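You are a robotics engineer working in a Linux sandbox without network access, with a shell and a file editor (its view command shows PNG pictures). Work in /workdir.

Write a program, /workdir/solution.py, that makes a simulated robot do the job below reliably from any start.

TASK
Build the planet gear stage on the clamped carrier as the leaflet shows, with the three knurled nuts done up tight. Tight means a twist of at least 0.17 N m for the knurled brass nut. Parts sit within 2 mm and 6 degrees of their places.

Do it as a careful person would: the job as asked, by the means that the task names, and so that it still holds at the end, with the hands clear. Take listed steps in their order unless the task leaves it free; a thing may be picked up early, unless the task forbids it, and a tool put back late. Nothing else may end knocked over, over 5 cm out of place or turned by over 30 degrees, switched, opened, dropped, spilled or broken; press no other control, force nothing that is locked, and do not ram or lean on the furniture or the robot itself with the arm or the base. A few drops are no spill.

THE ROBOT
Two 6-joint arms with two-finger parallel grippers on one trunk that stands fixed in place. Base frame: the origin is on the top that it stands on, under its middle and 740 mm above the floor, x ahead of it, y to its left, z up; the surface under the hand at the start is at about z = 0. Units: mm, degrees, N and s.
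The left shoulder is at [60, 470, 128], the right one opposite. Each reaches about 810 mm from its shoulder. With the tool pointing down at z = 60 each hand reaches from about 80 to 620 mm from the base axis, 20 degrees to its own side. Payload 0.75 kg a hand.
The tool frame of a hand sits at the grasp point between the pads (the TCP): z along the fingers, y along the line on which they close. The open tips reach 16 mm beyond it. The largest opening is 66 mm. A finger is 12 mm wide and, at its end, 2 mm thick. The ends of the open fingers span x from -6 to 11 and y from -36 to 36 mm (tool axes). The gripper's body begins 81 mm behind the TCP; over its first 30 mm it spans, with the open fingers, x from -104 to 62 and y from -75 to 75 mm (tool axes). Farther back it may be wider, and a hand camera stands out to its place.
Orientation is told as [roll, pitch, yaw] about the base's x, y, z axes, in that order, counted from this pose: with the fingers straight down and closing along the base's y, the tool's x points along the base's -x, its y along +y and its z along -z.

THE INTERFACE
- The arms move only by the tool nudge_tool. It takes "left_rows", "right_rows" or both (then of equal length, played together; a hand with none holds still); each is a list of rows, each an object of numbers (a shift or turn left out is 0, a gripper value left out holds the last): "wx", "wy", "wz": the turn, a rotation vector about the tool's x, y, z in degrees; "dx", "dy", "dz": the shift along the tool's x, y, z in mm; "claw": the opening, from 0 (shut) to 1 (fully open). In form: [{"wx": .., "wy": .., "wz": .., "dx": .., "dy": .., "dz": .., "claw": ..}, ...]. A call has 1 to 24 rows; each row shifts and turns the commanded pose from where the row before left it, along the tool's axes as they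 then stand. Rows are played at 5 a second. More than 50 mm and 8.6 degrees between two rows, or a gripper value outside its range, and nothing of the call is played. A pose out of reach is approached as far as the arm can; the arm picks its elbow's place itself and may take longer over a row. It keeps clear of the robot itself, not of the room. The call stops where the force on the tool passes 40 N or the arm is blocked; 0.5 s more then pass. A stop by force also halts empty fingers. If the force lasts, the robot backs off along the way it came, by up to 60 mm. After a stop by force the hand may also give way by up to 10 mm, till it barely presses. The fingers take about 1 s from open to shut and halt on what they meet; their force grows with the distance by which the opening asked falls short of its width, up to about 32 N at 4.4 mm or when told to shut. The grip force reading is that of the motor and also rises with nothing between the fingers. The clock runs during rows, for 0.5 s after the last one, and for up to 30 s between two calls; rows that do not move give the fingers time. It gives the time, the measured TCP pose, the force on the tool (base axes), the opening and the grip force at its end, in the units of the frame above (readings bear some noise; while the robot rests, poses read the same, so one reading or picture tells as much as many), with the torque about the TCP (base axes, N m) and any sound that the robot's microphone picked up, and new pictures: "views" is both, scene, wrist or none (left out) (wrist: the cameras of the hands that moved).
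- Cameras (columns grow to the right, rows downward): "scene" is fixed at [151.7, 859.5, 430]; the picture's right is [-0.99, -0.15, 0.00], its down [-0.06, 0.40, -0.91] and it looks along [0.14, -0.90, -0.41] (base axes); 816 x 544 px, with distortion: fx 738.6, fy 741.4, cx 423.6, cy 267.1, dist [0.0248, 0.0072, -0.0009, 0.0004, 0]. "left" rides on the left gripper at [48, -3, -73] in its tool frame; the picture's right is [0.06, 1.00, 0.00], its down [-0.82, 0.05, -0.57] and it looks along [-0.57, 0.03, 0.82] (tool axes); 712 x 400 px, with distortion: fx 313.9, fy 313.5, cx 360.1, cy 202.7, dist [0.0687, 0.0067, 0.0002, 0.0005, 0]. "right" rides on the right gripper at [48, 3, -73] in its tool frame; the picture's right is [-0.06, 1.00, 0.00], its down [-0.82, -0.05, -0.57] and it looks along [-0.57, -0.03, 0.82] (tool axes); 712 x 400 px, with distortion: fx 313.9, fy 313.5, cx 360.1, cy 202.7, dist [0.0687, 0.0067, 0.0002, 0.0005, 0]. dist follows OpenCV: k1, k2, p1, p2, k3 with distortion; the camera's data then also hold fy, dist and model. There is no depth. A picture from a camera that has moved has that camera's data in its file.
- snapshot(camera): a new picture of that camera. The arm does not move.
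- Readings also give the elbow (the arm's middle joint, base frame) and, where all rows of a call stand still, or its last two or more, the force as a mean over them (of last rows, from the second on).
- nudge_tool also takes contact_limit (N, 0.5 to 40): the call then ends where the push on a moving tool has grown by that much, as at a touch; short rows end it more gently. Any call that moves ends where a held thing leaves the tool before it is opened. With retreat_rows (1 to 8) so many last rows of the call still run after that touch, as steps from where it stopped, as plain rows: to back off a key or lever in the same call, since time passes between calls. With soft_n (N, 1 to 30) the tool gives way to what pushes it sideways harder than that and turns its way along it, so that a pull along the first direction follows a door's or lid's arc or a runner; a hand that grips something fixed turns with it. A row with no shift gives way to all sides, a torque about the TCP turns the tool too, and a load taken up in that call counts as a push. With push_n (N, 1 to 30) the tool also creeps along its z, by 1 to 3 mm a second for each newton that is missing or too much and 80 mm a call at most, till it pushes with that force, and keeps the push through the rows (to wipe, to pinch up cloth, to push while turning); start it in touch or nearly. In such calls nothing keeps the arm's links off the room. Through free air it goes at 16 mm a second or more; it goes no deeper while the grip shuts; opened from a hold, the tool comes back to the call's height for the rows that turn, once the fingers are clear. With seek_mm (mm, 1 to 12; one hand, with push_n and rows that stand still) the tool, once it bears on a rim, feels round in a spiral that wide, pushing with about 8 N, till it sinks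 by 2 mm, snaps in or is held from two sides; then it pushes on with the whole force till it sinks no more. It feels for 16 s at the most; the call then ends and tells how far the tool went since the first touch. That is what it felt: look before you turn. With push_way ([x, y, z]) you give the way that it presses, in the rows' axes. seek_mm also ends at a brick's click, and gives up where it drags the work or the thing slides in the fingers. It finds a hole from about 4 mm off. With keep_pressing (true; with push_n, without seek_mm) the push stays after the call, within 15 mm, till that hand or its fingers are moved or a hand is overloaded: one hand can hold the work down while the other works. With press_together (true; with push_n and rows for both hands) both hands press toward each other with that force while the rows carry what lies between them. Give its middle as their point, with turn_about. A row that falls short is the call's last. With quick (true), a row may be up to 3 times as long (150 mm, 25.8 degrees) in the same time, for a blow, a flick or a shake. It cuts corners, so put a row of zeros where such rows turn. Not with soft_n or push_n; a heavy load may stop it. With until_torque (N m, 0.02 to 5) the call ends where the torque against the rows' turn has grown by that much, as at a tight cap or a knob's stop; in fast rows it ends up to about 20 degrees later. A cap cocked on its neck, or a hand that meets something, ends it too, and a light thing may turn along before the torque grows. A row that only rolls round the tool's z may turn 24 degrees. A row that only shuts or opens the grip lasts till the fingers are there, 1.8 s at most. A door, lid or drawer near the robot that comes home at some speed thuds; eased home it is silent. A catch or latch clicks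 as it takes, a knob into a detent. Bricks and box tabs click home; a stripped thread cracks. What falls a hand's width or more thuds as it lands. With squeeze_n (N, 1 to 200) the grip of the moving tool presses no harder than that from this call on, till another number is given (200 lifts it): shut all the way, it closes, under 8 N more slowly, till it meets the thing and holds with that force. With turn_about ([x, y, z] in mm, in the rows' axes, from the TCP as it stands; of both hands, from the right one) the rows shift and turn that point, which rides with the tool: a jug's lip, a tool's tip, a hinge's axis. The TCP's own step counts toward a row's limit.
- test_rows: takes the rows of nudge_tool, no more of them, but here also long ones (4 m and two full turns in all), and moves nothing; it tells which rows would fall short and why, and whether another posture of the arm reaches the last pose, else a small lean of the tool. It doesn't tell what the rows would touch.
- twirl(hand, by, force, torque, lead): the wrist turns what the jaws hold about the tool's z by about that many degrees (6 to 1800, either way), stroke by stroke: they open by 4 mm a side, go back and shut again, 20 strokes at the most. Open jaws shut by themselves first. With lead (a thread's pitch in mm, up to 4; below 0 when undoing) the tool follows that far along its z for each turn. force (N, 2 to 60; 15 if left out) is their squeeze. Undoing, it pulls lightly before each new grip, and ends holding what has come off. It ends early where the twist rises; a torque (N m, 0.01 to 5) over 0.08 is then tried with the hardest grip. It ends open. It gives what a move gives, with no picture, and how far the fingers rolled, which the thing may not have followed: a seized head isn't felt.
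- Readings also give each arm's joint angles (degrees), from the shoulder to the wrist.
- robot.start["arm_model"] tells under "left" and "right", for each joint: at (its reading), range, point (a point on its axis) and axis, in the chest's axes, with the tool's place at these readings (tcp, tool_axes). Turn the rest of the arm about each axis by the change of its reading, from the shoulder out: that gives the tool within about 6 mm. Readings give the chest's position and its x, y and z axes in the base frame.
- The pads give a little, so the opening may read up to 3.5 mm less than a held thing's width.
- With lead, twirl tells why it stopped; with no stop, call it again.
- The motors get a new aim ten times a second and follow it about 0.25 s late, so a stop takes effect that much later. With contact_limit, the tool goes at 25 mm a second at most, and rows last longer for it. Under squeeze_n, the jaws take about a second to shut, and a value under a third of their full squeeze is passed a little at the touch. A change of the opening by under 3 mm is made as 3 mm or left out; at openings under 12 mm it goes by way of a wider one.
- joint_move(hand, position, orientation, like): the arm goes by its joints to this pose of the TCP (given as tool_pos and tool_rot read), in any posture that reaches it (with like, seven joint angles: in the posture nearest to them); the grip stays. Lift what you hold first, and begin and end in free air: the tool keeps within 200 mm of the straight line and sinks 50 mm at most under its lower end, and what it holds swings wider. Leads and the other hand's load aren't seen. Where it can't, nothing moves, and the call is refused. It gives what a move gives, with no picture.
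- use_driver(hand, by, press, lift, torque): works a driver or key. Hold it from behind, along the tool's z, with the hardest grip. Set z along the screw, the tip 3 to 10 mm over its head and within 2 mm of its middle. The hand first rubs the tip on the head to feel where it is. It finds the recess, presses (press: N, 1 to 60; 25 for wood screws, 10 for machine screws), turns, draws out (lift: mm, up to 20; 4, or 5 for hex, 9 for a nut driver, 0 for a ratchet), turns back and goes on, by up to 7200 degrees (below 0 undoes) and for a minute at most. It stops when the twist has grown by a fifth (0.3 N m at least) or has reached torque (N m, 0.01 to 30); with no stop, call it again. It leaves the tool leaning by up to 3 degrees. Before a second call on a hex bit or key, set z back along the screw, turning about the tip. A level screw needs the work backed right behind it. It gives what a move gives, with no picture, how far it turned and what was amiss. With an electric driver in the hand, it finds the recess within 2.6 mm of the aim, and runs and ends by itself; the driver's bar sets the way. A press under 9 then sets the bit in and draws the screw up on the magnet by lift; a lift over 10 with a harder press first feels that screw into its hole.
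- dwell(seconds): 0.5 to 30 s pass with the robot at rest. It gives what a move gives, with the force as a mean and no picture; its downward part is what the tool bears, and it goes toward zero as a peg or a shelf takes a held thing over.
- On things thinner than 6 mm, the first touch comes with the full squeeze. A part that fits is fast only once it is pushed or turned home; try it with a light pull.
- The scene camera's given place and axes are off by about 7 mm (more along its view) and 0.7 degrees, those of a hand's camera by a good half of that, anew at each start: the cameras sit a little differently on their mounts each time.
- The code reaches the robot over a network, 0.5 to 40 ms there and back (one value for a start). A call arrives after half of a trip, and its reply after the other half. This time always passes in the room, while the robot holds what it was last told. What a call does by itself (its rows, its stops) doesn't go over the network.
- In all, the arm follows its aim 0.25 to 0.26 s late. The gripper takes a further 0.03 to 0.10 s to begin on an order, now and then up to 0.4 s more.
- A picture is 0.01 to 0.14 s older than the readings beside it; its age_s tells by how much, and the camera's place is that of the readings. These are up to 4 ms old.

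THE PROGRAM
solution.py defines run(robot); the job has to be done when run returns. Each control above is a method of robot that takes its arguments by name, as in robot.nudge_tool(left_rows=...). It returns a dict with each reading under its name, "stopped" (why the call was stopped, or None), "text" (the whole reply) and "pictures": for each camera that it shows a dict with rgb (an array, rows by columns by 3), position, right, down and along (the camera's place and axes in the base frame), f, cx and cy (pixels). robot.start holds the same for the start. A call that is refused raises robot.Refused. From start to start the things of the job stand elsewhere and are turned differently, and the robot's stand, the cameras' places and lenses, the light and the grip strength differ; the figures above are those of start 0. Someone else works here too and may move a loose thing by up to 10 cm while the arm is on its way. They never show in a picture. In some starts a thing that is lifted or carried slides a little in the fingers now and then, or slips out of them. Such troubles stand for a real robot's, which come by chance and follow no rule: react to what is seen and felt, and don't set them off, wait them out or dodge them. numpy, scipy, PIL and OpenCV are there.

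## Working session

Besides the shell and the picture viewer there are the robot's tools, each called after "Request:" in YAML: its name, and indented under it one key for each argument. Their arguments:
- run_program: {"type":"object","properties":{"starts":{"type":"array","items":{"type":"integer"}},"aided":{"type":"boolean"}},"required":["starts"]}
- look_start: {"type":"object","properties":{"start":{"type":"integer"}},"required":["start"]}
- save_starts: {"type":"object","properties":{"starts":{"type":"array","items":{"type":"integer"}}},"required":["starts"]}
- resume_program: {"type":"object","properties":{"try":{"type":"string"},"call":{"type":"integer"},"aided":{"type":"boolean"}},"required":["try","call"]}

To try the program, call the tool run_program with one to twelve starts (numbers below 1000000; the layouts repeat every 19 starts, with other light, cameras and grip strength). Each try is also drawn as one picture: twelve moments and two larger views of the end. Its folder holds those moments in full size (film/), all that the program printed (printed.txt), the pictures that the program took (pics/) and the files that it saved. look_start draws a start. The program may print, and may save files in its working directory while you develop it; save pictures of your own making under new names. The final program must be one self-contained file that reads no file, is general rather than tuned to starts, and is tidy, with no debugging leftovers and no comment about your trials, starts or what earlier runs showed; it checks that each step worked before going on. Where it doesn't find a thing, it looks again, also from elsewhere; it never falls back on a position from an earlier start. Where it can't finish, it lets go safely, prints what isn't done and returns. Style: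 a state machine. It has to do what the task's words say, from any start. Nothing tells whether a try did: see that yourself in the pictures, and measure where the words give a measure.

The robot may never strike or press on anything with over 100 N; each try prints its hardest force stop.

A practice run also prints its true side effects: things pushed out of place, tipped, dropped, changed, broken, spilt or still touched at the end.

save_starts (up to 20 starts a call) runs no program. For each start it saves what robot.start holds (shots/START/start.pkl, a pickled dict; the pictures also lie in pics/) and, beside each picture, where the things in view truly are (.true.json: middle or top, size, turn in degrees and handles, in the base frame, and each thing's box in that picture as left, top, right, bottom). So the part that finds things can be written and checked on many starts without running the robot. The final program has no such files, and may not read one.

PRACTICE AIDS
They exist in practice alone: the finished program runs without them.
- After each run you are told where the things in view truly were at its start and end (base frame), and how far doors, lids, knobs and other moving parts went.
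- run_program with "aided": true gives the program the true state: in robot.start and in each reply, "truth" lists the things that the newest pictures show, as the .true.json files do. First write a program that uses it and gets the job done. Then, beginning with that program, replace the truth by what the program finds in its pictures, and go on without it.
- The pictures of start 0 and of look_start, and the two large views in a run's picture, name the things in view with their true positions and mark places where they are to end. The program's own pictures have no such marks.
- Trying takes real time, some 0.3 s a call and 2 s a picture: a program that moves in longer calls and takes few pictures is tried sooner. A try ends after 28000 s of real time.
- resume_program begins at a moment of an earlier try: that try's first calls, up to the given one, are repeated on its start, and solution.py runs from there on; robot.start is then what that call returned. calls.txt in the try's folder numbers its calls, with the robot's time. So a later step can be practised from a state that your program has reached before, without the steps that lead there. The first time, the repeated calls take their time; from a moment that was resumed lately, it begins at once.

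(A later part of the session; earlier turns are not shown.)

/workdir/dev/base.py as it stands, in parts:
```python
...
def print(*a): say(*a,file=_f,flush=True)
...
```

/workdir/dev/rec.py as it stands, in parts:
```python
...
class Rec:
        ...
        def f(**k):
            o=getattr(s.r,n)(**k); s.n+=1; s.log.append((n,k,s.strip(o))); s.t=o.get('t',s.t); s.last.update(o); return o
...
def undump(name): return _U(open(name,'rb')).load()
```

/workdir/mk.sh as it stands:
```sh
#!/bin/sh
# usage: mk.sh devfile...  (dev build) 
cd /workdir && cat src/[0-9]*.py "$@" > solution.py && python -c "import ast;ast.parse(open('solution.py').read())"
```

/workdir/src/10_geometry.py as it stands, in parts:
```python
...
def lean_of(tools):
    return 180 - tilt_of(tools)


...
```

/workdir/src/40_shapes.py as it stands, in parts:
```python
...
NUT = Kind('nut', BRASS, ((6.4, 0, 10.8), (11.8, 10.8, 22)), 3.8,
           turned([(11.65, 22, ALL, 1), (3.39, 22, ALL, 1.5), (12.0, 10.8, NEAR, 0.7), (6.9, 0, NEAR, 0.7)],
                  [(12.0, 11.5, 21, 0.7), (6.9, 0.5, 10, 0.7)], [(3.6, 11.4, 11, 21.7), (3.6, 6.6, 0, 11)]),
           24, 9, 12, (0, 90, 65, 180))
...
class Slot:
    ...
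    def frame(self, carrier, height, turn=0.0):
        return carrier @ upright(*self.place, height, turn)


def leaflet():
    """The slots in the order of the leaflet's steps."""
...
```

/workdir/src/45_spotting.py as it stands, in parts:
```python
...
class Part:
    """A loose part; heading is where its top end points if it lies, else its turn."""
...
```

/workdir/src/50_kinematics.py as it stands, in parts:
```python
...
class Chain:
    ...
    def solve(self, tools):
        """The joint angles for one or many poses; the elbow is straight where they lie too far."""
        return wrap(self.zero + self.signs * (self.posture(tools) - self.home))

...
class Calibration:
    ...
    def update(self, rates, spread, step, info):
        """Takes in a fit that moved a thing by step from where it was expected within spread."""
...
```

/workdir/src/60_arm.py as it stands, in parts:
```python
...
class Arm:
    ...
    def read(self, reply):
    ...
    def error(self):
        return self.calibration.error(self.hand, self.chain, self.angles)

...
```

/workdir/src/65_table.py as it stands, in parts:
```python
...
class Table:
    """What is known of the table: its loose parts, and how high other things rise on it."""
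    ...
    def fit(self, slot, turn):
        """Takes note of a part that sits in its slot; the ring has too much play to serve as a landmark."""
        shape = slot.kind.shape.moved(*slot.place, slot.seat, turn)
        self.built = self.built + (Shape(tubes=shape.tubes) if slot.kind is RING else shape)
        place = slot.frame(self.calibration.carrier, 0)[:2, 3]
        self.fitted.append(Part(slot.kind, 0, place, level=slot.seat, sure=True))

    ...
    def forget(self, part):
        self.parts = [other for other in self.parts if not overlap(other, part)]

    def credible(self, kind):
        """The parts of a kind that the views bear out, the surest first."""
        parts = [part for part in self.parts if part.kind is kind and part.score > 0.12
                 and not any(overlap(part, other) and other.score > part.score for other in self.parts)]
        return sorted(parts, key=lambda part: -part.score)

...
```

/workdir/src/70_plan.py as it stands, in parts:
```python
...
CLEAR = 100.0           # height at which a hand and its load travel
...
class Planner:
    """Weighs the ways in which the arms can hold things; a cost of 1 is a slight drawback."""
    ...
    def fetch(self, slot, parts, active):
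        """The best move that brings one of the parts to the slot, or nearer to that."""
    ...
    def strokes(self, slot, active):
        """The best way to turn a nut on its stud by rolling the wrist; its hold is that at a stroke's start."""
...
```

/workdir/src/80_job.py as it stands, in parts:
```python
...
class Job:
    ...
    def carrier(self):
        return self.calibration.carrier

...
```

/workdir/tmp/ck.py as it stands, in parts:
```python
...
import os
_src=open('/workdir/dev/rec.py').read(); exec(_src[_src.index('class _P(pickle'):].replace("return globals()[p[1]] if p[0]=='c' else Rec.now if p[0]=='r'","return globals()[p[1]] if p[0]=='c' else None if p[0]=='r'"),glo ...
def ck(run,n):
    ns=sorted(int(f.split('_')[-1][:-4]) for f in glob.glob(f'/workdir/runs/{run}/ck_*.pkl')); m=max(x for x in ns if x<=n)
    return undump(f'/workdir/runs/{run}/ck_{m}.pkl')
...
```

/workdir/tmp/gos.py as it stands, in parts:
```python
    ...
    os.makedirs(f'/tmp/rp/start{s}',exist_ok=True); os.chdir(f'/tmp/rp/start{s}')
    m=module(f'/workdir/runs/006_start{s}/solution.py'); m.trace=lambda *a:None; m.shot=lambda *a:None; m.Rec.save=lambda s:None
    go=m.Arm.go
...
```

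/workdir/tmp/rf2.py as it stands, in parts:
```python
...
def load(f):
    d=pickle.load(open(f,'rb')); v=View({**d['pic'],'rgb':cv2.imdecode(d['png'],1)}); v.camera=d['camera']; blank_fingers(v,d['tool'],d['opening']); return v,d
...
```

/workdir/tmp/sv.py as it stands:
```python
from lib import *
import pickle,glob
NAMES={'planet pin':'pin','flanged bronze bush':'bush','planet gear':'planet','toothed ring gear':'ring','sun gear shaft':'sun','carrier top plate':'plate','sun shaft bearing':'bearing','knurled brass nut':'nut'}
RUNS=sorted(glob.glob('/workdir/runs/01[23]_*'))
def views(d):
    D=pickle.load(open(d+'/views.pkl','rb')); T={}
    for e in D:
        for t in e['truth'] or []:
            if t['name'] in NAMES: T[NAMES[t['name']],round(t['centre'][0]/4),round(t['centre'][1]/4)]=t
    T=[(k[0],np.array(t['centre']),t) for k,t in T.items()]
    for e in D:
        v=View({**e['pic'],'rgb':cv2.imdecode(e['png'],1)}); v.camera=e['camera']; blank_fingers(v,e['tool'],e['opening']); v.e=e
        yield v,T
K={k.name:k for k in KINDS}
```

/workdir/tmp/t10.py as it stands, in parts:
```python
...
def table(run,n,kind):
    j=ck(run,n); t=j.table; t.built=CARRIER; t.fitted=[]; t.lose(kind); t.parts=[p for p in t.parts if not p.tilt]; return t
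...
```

```bash
cd /workdir; cat tmp/plan.py; cat > tmp/stops.py <<'E'
import pickle,glob,numpy as np
np.set_printoptions(precision=0,suppress=True,linewidth=200)
H={}
for d in sorted(glob.glob('runs/0[234]*/log.pkl')):
    try: L=pickle.load(open(d,'rb'))
    except Exception as e: continue
    prev=L[0][2]; low=[]
    for i,(n,k,o) in enumerate(L[1:],1):
        if 'left_joint angles' not in o: continue
        for h in('left','right'):
            if f'{h}_rows' in k and f'{h}_joint angles' in prev:
                a,b=prev[f'{h}_joint angles'],o[f'{h}_joint angles']; st='force' in str(o.get('stopped'))
                e=min(a[3],b[3]); moved=any(r.get('dz') or r.get('dx') for r in k[f'{h}_rows'])
                if moved:
                    key=int(min(e,70)//5*5); H.setdefault(key,[0,0]); H[key][0]+=1; H[key][1]+=st and '042' not in d
                    if e<45: low.append(np.hypot(*o[f'{h}_wrist_force'][:2]))
                if st and '042' not in d: print(d[5:17],i,h,np.array(a)[[0,1,3,5]],np.array(b)[[0,1,3,5]],np.array(o[f'{h}_tool_pos']),o[f'{h}_opening'],len(k[f'{h}_rows']))
        prev=o
    if len(low)>10: print('    ',d[5:17],len(low),'low-elbow calls, F90 %.0f'%np.percentile(low,90))
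print(sorted(H.items()))
E
python tmp/stops.py
```

```text
# offline planner test on surveyed layouts
from sv import *
import time,os,json
class FakeArm(Arm):
    def __init__(s,start,hand,cal):
        s.hand,s.calibration=hand,cal; s.chain=Chain(start,hand); s.angles=np.array(start[f'{hand}_joint angles'])[JOINTS]; s.read_tool=s.chain.forward(s.angles); s.opening=66
def table_of(d):
    f='tab_%s.pkl'%d.split('start')[1]; cal=Calibration(); t=Table(cal)
    if os.path.exists(f):
        st,t.heights,P,T=pickle.load(open(f,'rb')); cal.state[18:22]=st; t.parts=[Part(K[p[0]],*p[1:]) for p in P]; return t,T
    for v,T in views(d):
        c=v.e['carrier']; cal.state[18:22]=[*c[:3,3],yaw_of(c)]; t.take_in(v)
    pickle.dump((cal.state[18:22],t.heights,[(p.kind.name,p.tilt,p.place,p.heading,p.score) for p in t.parts],T),open(f,'wb')); return t,T
if __name__=='__main__':
  ims=[]
  for d in RUNS[int(sys.argv[1])::int(sys.argv[2])]:
    t,T=table_of(d)
    bad=[(p.kind.name,round(p.score,2)) for k in KINDS for p in t.credible(k) if not any(n==k.name and norm(c[:2]-p.place)<15 for n,c,_ in T)]
    print(d[-3:],int(d.split('start')[1])%19,len(t.parts),'weakest',sorted(round(max([p.score for p in t.credible(K[n]) if norm(c[:2]-p.place)<15] or [0]),2) for n,c,_ in T)[:3],'false',bad)
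    im=cv2.applyColorMap((np.sqrt(t.relief()/300)*255).astype(np.uint8)[::-1,::-1],cv2.COLORMAP_JET); ims.append(im)
  mont(ims,'a.png',3,2)
020_start116 643 left [14. 18. 94. 60.] [14. 18. 94. 59.] [507. 365.  89.] 41.9 11
020_start116 648 left [14. 24. 84. 68.] [14. 23. 85. 67.] [525. 361.  88.] 39.7 11
020_start116 653 left [14. 26. 81. 70.] [14. 26. 80. 69.] [539. 357.  89.] 39.7 11
     020_start116 13 low-elbow calls, F90 20
020_start119 321 left [ 29.  12. 109.  23.] [20. 24. 99. 16.] [583. 267.  70.] 41.8 7
020_start119 326 left [25. 18. 93. 35.] [23. 24. 92. 29.] [586. 270.  89.] 41.4 7
020_start119 332 left [ 28.  13. 110.  23.] [27. 24. 97. 24.] [576. 259.  74.] 41.0 8
020_start119 337 left [25. 19. 93. 35.] [23. 24. 91. 30.] [586. 271.  91.] 41.4 7
020_start119 342 left [25. 17. 95. 41.] [23. 28. 83. 42.] [588. 269.  83.] 41.4 8
020_start119 347 left [ 27.  13. 105.  24.] [24. 22. 99. 18.] [586. 267.  91.] 41.4 8
020_start119 361 left [ 30.  13. 118.  19.] [ 28.  25. 102.  26.] [590. 286.  73.] 41.0 15
020_start119 366 left [ 30.  13. 118.  18.] [26. 38. 78. 36.] [669. 286.  87.] 39.9 15
020_start119 548 right [ 35.   8.  78. 107.] [20. 48. 36. 83.] [ 602. -192.  142.] 65.4 22
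     020_start119 37 low-elbow calls, F90 19
     021_start136 34 low-elbow calls, F90 17
     021_start141 100 low-elbow calls, F90 21
     022_start133 38 low-elbow calls, F90 20
     022_start137 42 low-elbow calls, F90 23
     022_start138 30 low-elbow calls, F90 20
     022_start139 20 low-elbow calls, F90 20
     022_start140 61 low-elbow calls, F90 19
     022_start142 39 low-elbow calls, F90 20
024_start143 427 right [52. 53. 52. 29.] [52. 52. 52. 28.] [481. 102.  53.] 41.6 9
     024_start143 82 low-elbow calls, F90 20
     024_start145 42 low-elbow calls, F90 19
     024_start146 72 low-elbow calls, F90 22
     024_start147 17 low-elbow calls, F90 21
031_start147 178 left [70. 50. 31. 99.] [69. 49. 40. 96.] [246. -47.  84.] 12.0 11
     031_start147 32 low-elbow calls, F90 20
032_start162 156 left [ 26.  22. 121.  68.] [ 25.  22. 121.  69.] [263. 221.  10.] 41.6 1
     032_start162 40 low-elbow calls, F90 20
     032_start164 42 low-elbow calls, F90 19
032_start165 149 left [ 27.  23. 116.  68.] [ 27.  23. 116.  68.] [285. 199.  18.] 32.2 9
     032_start165 38 low-elbow calls, F90 22
     032_start167 22 low-elbow calls, F90 22
     033_start152 39 low-elbow calls, F90 21
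     033_start168 86 low-elbow calls, F90 22
     033_start169 17 low-elbow calls, F90 24
     033_start170 37 low-elbow calls, F90 21
     034_start168 15 low-elbow calls, F90 21
     035_start168 35 low-elbow calls, F90 20
     037_start168 13 low-elbow calls, F90 23
     042_start216 62 low-elbow calls, F90 23
[(15, [10, 0]), (20, [70, 0]), (25, [171, 0]), (30, [175, 1]), (35, [235, 1]), (40, [479, 0]), (45, [1037, 0]), (50, [862, 1]), (55, [691, 0]), (60, [652, 0]), (65, [664, 0]), (70, [4624, 12])]
```

```bash
cd /workdir; ./mk.sh; ls tmp/tab_* | tr '\n' ' '; cat tmp/sv.py | head -30; sed -n 1,75p src/65_table.py; cat tmp/ed.py
```

```text
tmp/tab_100.pkl tmp/tab_102.pkl tmp/tab_106.pkl tmp/tab_108.pkl tmp/tab_110.pkl tmp/tab_112.pkl tmp/tab_113.pkl tmp/tab_96.pkl tmp/tab_97.pkl tmp/tab_98.pkl from lib import *
import pickle,glob
NAMES={'planet pin':'pin','flanged bronze bush':'bush','planet gear':'planet','toothed ring gear':'ring','sun gear shaft':'sun','carrier top plate':'plate','sun shaft bearing':'bearing','knurled brass nut':'nut'}
RUNS=sorted(glob.glob('/workdir/runs/01[23]_*'))
def views(d):
    D=pickle.load(open(d+'/views.pkl','rb')); T={}
    for e in D:
        for t in e['truth'] or []:
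            if t['name'] in NAMES: T[NAMES[t['name']],round(t['centre'][0]/4),round(t['centre'][1]/4)]=t
    T=[(k[0],np.array(t['centre']),t) for k,t in T.items()]
    for e in D:
        v=View({**e['pic'],'rgb':cv2.imdecode(e['png'],1)}); v.camera=e['camera']; blank_fingers(v,e['tool'],e['opening']); v.e=e
        yield v,T
K={k.name:k for k in KINDS}
# ---------------------------------------------------------------- the table

class Table:
    """What is known of the table: its loose parts, and how high other things rise on it."""

    CELL, CORNER, SIZE = 8.0, np.array([-200.0, -720.0]), (125, 181)
    LEVELS = (240, 190, 150, 115, 85, 60, 40, 25, 12, 0)
    RANGE = 600         # from the carrier, within which a stray part is looked for
    DOUBT = 0.25        # what a view takes from a part's score; a view that shows the part adds its own

    def __init__(self, calibration):
        self.calibration = calibration
        self.parts = []
        self.built = CARRIER        # with what has been fitted to it
        self.fitted = []
        self.stray = None           # the kind of which a part has fallen, or has been moved
        self.leads, self.blanks = [], []        # where it may be, and where it has been looked for in vain
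        self.cells = self.CORNER + self.CELL * np.moveaxis(np.indices(self.SIZE), 0, -1)
        self.heights = np.full(self.SIZE, 300.0)

    def take_in(self, view):
        """Adds what a view shows; gives the parts in it."""
        carrier = self.calibration.carrier
        base = [(x * BASE[0], y * BASE[1], z) for x in (-1, 1) for y in (-1, 1) for z in (0, 12)]
        known = grown(filled([view.project(apply(carrier, base + hoop(40, STAGE_TOP)))], view.free.shape), 6)
        view.marked = view.marked & ~known | view.warm
        found = [part for part in spot_parts(view) if not self.on_carrier(part.place)]
        for lead in self.traces(view) if self.stray else ():
            self.add_lead(lead)
        self.carve(view, known | filled([piece for part in found for piece in part.pieces(view)], known.shape))
        for part in self.parts:
            if not (part.tilt or part.level) and part.shown(view) > 0.95 and norm(part.frame[:3, 3] - view.eye) < 520:
                part.score -= self.DOUBT
        for part in found:
            same = next(filter(part.resembles, self.parts), None)
            if same:
                same.place, same.score = (same.place + part.place) / 2, same.score + part.score
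                same.face(part.frame)
                part.sure = same.sure
            elif part.kind is self.stray and len(part.kind.tilts) > 1:
                self.add_lead(replace(part, sure=True))
            else:
                self.parts.append(replace(part, score=part.score - self.DOUBT))
        self.parts = [part for part in self.parts if part.score > 0]
        return found

    def fit(self, slot, turn):
        """Takes note of a part that sits in its slot; the ring has too much play to serve as a landmark."""
        shape = slot.kind.shape.moved(*slot.place, slot.seat, turn)
        self.built = self.built + (Shape(tubes=shape.tubes) if slot.kind is RING else shape)
        place = slot.frame(self.calibration.carrier, 0)[:2, 3]
        self.fitted.append(Part(slot.kind, 0, place, level=slot.seat, sure=True))

    def on_carrier(self, place):
        return (abs(apply(inverse(self.calibration.carrier), [*place, 0])[:2]) < BASE - 4).all()

    def lose(self, kind):
        """Begins the hunt for a stray part of a kind; with None, ends it."""
        self.stray, self.leads, self.blanks = kind, [], []
        for part in [part for kind in KINDS for part in self.credible(kind)] if kind else ():
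            part.sure = part.sure or part.score > 0.5

    def add_lead(self, lead):
        same = next((other for other in self.leads if norm(other.place - lead.place) < 30), None)
        if same:
            same.score, same.sure = same.score + lead.score, same.sure or lead.sure
        elif all(norm(place - lead.place) > 25 for place in self.blanks):
            self.leads.append(lead)

    def next_lead(self, last=None):
        """Takes the weightiest lead off the list; after a closer look at one, the weightiest near it, if there is any."""
        leads = [lead for lead in self.leads if not last or norm(lead.place - last.place) < 50]
        lead = max(leads, key=SCORE, default=last)
        self.leads = [other for other in self.leads if other is not lead]
        return replace(lead, sure=lead.sure or bool(last and last.sure))
def sub(f,a,b):
    f='/workdir/'+f; s=open(f).read(); assert s.count(a)==1,(f,a,s.count(a)); open(f,'w').write(s.replace(a,b))
def between(f,a,b,new):
    f='/workdir/'+f; s=open(f).read(); assert s.count(a)==1,(f,a,s.count(a)); i=s.index(a); j=s.index(b,i); open(f,'w').write(s[:i]+new+s[j:])
J,A,P,T,S,SH,E,K='src/80_job.py','src/60_arm.py','src/70_plan.py','src/65_table.py','src/45_spotting.py','src/40_shapes.py','src/20_edges.py','src/50_kinematics.py'
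```

```bash
cd /workdir; cat > tmp/plan3.py <<'E'
import sys,glob,types,os,time
SRC=sys.argv[1]
m=types.ModuleType('solution'); sys.modules['solution']=m
exec(''.join(open(f).read() for f in sorted(glob.glob(SRC+'/[0-9]*.py')))+open('dev/rec.py').read(),m.__dict__)
globals().update({k:v for k,v in m.__dict__.items() if not k.startswith('__')})
runs={}
for d in sorted(glob.glob('runs/0[234]*_start*')):
    cks=sorted(glob.glob(d+'/ck_*.pkl'),key=lambda f:int(f.split('_')[-1][:-4]))
    if cks and int(cks[0].split('_')[-1][:-4])<70 and int(d[5:8])>20: runs[int(d.split('start')[1])%19]=cks[0]
for lay in sorted(runs)[int(sys.argv[2])::int(sys.argv[3])]:
    j=undump(runs[lay]); cal=j.calibration; t=Table(cal); t.heights=j.table.heights
    t.parts=[Part(p.kind,p.tilt,p.place,p.heading,p.score) for p in j.table.parts]; arms=j.arms; P=Planner(arms,t)
    active=None; out=[]; todo=leaflet(); n=0
    def el(arm,tool): return arm.chain.solve(tool)[2]-arm.error[2]
    while todo:
        slot=todo[0]; parts=t.credible(slot.kind)[:sum(s.kind is slot.kind for s in todo)]; mv=P.fetch(slot,parts,active); n+=1
        if not np.isfinite(mv.cost): out.append('FAIL %s'%slot.kind.name); todo.pop(0); continue
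        active=mv.arm; t.forget(mv.part); s='%s%s%d p%d'%(slot.kind.name[:3],mv.arm.hand[0].upper(),round(lean_of(mv.part.frame@mv.hold)),el(mv.arm,mv.part.frame@mv.hold))
        if mv.rest: out.append(s+' ->'); t.parts.append(replace(mv.rest,score=2))
        else:
            s+=' c%d/%d'%tuple(el(mv.arm,slot.frame(cal.carrier,h,mv.turn)@mv.hold) for h in(slot.clear,CLEAR))
            if slot.kind is NUT: k=P.strokes(slot,active); s+=' [%s%d %d e%d]'%(k.arm.hand[0],lean_of(k.hold),k.span,el(k.arm,slot.frame(cal.carrier,slot.seat,k.turn)@k.hold))
            out.append(s); t.fit(slot,mv.turn); todo.pop(0)
        if n>30: break
    print(lay,cal.carrier[:2,3].round(),'detours',n-16,' | '.join(out),flush=True)
E
cp -r src tmp/src8; (timeout 280 python tmp/plan3.py tmp/src8 0 2 > tmp/p8a.txt 2>&1 &  timeout 280 python tmp/plan3.py tmp/src8 1 2 > tmp/p8b.txt 2>&1; wait); cat tmp/p8a.txt tmp/p8b.txt | sort -n
```

```text
0 [338. -28.] detours 0 pinR0 p71 c50/44 | pinL0 p82 c48/42 | pinL8 p120 c38/29 | busR0 p60 c53/48 | busR0 p104 c54/49 | busL8 p146 c45/38 | plaR0 p80 c53/48 | plaL0 p112 c51/46 | plaL8 p69 c45/39 | rinR0 p139 c58/53 | sunR0 p112 c55/49 | plaL12 p43 c47/43 | beaR0 p118 c59/57 | nutR0 p101 c44/40 [r0 328 e49] | nutR0 p138 c65/62 [r0 328 e69] | nutR0 p124 c65/61 [r0 328 e68]
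1 [140. -27.] detours 1 pinL8 p99 c57/52 | pinL16 p102 c76/72 | pinL32 p111 -> | pinR8 p73 c90/87 | busL8 p97 c59/55 | busL16 p114 c77/74 | busR12 p59 c91/88 | plaR0 p53 c84/81 | plaL16 p138 c78/74 | plaL24 p142 c47/42 | rinR16 p155 c88/85 | sunR16 p130 c79/75 | plaR8 p142 c84/81 | beaR8 p142 c82/80 | nutR4 p119 c73/71 [r8 328 e72] | nutR16 p137 c84/81 [r16 64 e87] | nutR4 p117 c88/86 [r4 328 e96]
2 [232. -24.] detours 3 pinL0 p108 c52/46 | pinL0 p103 c68/63 | pinR4 p85 c82/78 | busL0 p140 c54/50 | busL28 p93 -> | busL0 p113 c70/66 | busL60 p137 -> | busL0 p137 c50/45 | plaL0 p85 c55/50 | plaR0 p76 c72/68 | plaL36 p129 -> | plaL0 p138 c51/46 | rinR0 p145 c78/75 | sunR0 p140 c73/69 | plaR4 p97 c71/68 | beaR4 p76 c74/72 | nutR0 p101 c66/63 [r0 328 e69] | nutR0 p122 c80/77 [r0 328 e82] | nutR0 p112 c82/79 [r0 328 e85]
3 [ 337. -126.] detours 2 pinR4 p46 c85/81 | pinR16 p42 c98/95 | pinL0 p92 -> | pinR0 p91 c93/90 | busR16 p53 c98/95 | busL20 p126 c42/35 | busR32 p49 -> | busR0 p114 c95/92 | plaR0 p70 c83/80 | plaR0 p67 c85/82 | plaR16 p58 c88/85 | rinR0 p139 c85/81 | sunR0 p82 c84/80 | plaR0 p148 c87/84 | beaR0 p118 c87/85 | nutR0 p103 c79/76 [r0 328 e81] | nutR0 p128 c92/90 [r0 328 e95] | nutR0 p130 c90/87 [r0 328 e92]
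4 [341. -24.] detours 0 pinL8 p50 c40/32 | pinL4 p149 c46/39 | pinL12 p69 c51/45 | busL8 p117 c43/37 | busL0 p117 c51/46 | busL8 p99 c43/36 | plaL8 p104 c43/36 | plaL0 p141 c52/47 | plaL8 p53 c45/39 | rinR0 p108 c58/53 | sunR0 p81 c53/47 | plaR4 p151 c50/46 | beaR12 p69 c46/43 | nutR0 p123 c42/37 [r0 328 e47] | nutR0 p138 c64/61 [r0 328 e67] | nutR16 p49 c52/48 [r0 328 e66]
5 [285.  27.] detours 0 pinL0 p129 c62/58 | pinL0 p140 c77/73 | pinL0 p85 c61/56 | busR0 p95 c42/35 | busR8 p51 c55/50 | busL12 p131 c50/45 | plaL0 p119 c65/61 | plaL0 p65 c79/76 | plaL0 p143 c64/60 | rinR0 p118 c50/44 | sunR0 p98 c42/34 | plaR0 p133 c47/43 | beaR4 p151 c45/41 | nutR8 p120 c45/40 [l0 328 e77] | nutR4 p130 c49/45 [r0 328 e58] | nutR16 p148 c47/43 [r0 328 e60]
6 [339. -23.] detours 0 pinL8 p110 c41/34 | pinR8 p46 c60/55 | pinL8 p68 c44/37 | busL8 p116 c45/38 | busL0 p112 c52/47 | busL8 p96 c44/38 | plaL8 p91 c44/38 | plaL0 p65 c53/48 | plaL4 p140 c38/30 | rinR0 p115 c56/51 | sunR0 p98 c53/47 | plaR0 p113 c56/53 | beaR0 p73 c57/55 | nutR0 p104 c42/36 [r0 328 e46] | nutR0 p66 c64/60 [r0 328 e67] | nutR0 p63 c63/60 [r0 328 e66]
7 [337.  74.] detours 1 pinL0 p121 c67/62 | pinL0 p42 c81/78 | pinR32 p51 -> | pinL0 p81 c68/64 | busL0 p139 c69/65 | busL0 p136 c83/80 | busL4 p74 c65/61 | plaL0 p118 c69/65 | plaL0 p122 c84/80 | plaL12 p82 c55/51 | rinR0 p125 c33/23 | sunR16 p111 c38/28 | plaR16 p128 c44/39 | beaR12 p114 c33/27 | nutL16 p43 c91/88 [l0 328 e81] | nutR12 p121 c41/36 [l0 328 e82] | nutR12 p139 c43/38 [l0 328 e66]
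8 [386.  18.] detours 0 pinL8 p96 c46/40 | pinL0 p115 c55/50 | pinL4 p129 c40/32 | busL4 p105 c39/31 | busL0 p151 c57/53 | busL0 p152 c33/22 | plaL4 p117 c40/32 | plaL0 p68 c58/53 | plaL4 p55 c46/40 | rinR0 p135 c50/45 | sunR12 p97 c43/35 | plaR8 p106 c38/33 | beaR4 p54 c24/10 | nutR16 p105 c38/33 [l0 328 e52] | nutR4 p134 c38/32 [l0 328 e55] | nutR8 p116 c45/40 [r7 328 e50]
9 [341. -23.] detours 0 pinR0 p68 c47/41 | pinL0 p64 c50/44 | pinL8 p144 c41/32 | busL8 p131 c45/38 | busL8 p56 c47/41 | busR0 p57 c69/66 | plaL8 p130 c45/38 | plaL0 p137 c53/48 | plaL8 p77 c45/39 | rinR0 p123 c58/53 | sunR0 p136 c53/47 | plaR0 p99 c56/53 | beaR0 p90 c57/55 | nutR0 p105 c41/36 [r0 328 e46] | nutR0 p113 c64/61 [r0 328 e67] | nutR8 p129 c54/51 [r0 328 e66]
10 [337. -30.] detours 1 pinL8 p108 c38/29 | pinL0 p111 c47/41 | pinL8 p118 c37/28 | busL8 p70 c41/34 | busL0 p153 c50/44 | busR4 p45 c70/66 | plaL8 p100 c41/34 | plaL0 p123 c50/45 | plaL12 p80 c50/45 | rinR0 p130 c59/55 | sunR0 p94 c56/50 | plaR0 p118 c59/56 | beaR0 p114 c60/58 | nutR0 p105 c46/41 [r0 328 e50] | nutR0 p127 c66/63 [r0 328 e69] | nutR32 p90 -> | nutR0 p88 c66/62 [r0 328 e69]
12 [287. -76.] detours 0 pinR4 p50 c82/78 | pinL0 p131 c33/20 | pinL16 p137 c43/36 | busR0 p76 c80/76 | busL0 p99 c37/29 | busL16 p105 c45/39 | plaL12 p140 c42/35 | plaL0 p119 c38/30 | plaL12 p145 c40/32 | rinR16 p147 c65/61 | sunR0 p136 c80/76 | plaR0 p96 c84/81 | beaR0 p107 c84/82 | nutR0 p107 c74/72 [r0 328 e77] | nutR0 p132 c88/85 [r0 328 e90] | nutR0 p148 c88/85 [r0 328 e90]
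13 [330. -26.] detours 0 pinL8 p76 c44/36 | pinL0 p132 c51/45 | pinL8 p98 c42/35 | busR0 p108 c54/49 | busL0 p126 c54/49 | busR8 p50 c74/70 | plaL4 p127 c37/29 | plaL0 p139 c54/50 | plaL12 p53 c54/49 | rinR0 p108 c61/56 | sunR0 p131 c56/50 | plaR4 p149 c53/49 | beaR0 p91 c60/58 | nutR0 p125 c46/42 [r0 328 e50] | nutR12 p137 c54/51 [r0 328 e70] | nutR4 p71 c62/59 [r0 328 e69]
14 [340.  78.] detours 1 pinL0 p113 c68/63 | pinL0 p149 c82/79 | pinL4 p83 c64/59 | busL0 p113 c70/66 | busL0 p88 c84/81 | busL0 p122 c71/67 | plaL0 p125 c70/66 | plaL0 p121 c84/81 | plaL8 p53 c62/58 | rinL0 p50 c73/69 | FAIL sun | plaR16 p131 c40/35 | beaR0 p89 -> | beaL0 p60 c75/73 | nutL0 p97 c78/76 [l0 328 e81] | nutR12 p140 c38/32 [l0 328 e83] | nutR12 p143 c44/39 [l0 328 e67]
15 [286.  26.] detours 1 pinL0 p68 c62/57 | pinL0 p148 c77/73 | pinL16 p144 c50/45 | busL0 p121 c64/60 | busL0 p110 c78/75 | busL8 p93 c53/48 | plaL0 p116 c64/60 | plaL0 p49 c79/75 | plaR8 p84 c57/53 | rinR12 p132 c75/72 | sunR0 p105 c43/35 | plaR0 p82 c47/43 | beaR0 p72 c48/45 | nutR4 p123 c37/31 [l0 328 e77] | nutR0 p107 c54/51 [r0 328 e58] | nutR40 p139 -> | nutR0 p138 c57/53 [r0 328 e60]
16 [383.  25.] detours 1 pinL4 p51 c40/32 | pinL0 p107 c57/52 | pinL0 p68 c34/23 | busL4 p109 c43/36 | busL0 p115 c59/55 | busL8 p141 c53/48 | plaL4 p88 c43/37 | plaL4 p110 c57/52 | plaL12 p45 c62/58 | rinR0 p90 c46/40 | sunL0 p53 c39/29 | plaR12 p53 c45/41 | beaR8 p61 c35/30 | nutR0 p82 -> | nutL0 p55 c51/47 [l0 328 e55] | nutR8 p75 c45/40 [l0 328 e57] | nutR8 p143 c43/38 [r7 328 e48]
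17 [283.  26.] detours 0 pinL0 p109 c63/58 | pinL0 p129 c78/74 | pinR0 p52 c60/56 | busL0 p111 c65/61 | busL0 p137 c80/76 | busL0 p144 c64/60 | plaL4 p77 c60/56 | plaL4 p153 c78/75 | plaL16 p117 c50/45 | rinR0 p113 c51/45 | sunR0 p133 c43/36 | plaR0 p71 c48/44 | beaR0 p84 c49/46 | nutR4 p114 c38/32 [l0 328 e78] | nutR0 p97 c55/51 [r0 328 e58] | nutR0 p136 c57/54 [r0 328 e61]
18 [386. -72.] detours 4 pinR0 p86 c53/47 | pinR12 p80 c49/43 | pinL0 p124 -> | pinR0 p67 c71/67 | busR0 p43 c56/51 | busL16 p133 c46/40 | busL0 p102 -> | busR0 p55 c73/70 | plaR4 p92 c50/44 | plaL0 p93 -> | plaR0 p56 c59/55 | plaL0 p72 -> | plaR0 p56 c74/70 | rinR0 p134 c65/61 | sunR0 p144 c58/53 | plaR0 p127 c62/59 | beaR4 p70 c59/56 | nutR0 p66 c49/45 [r0 328 e53] | nutR0 p84 c70/67 [r0 328 e73] | nutR16 p46 c79/77 [r0 328 e69]
```

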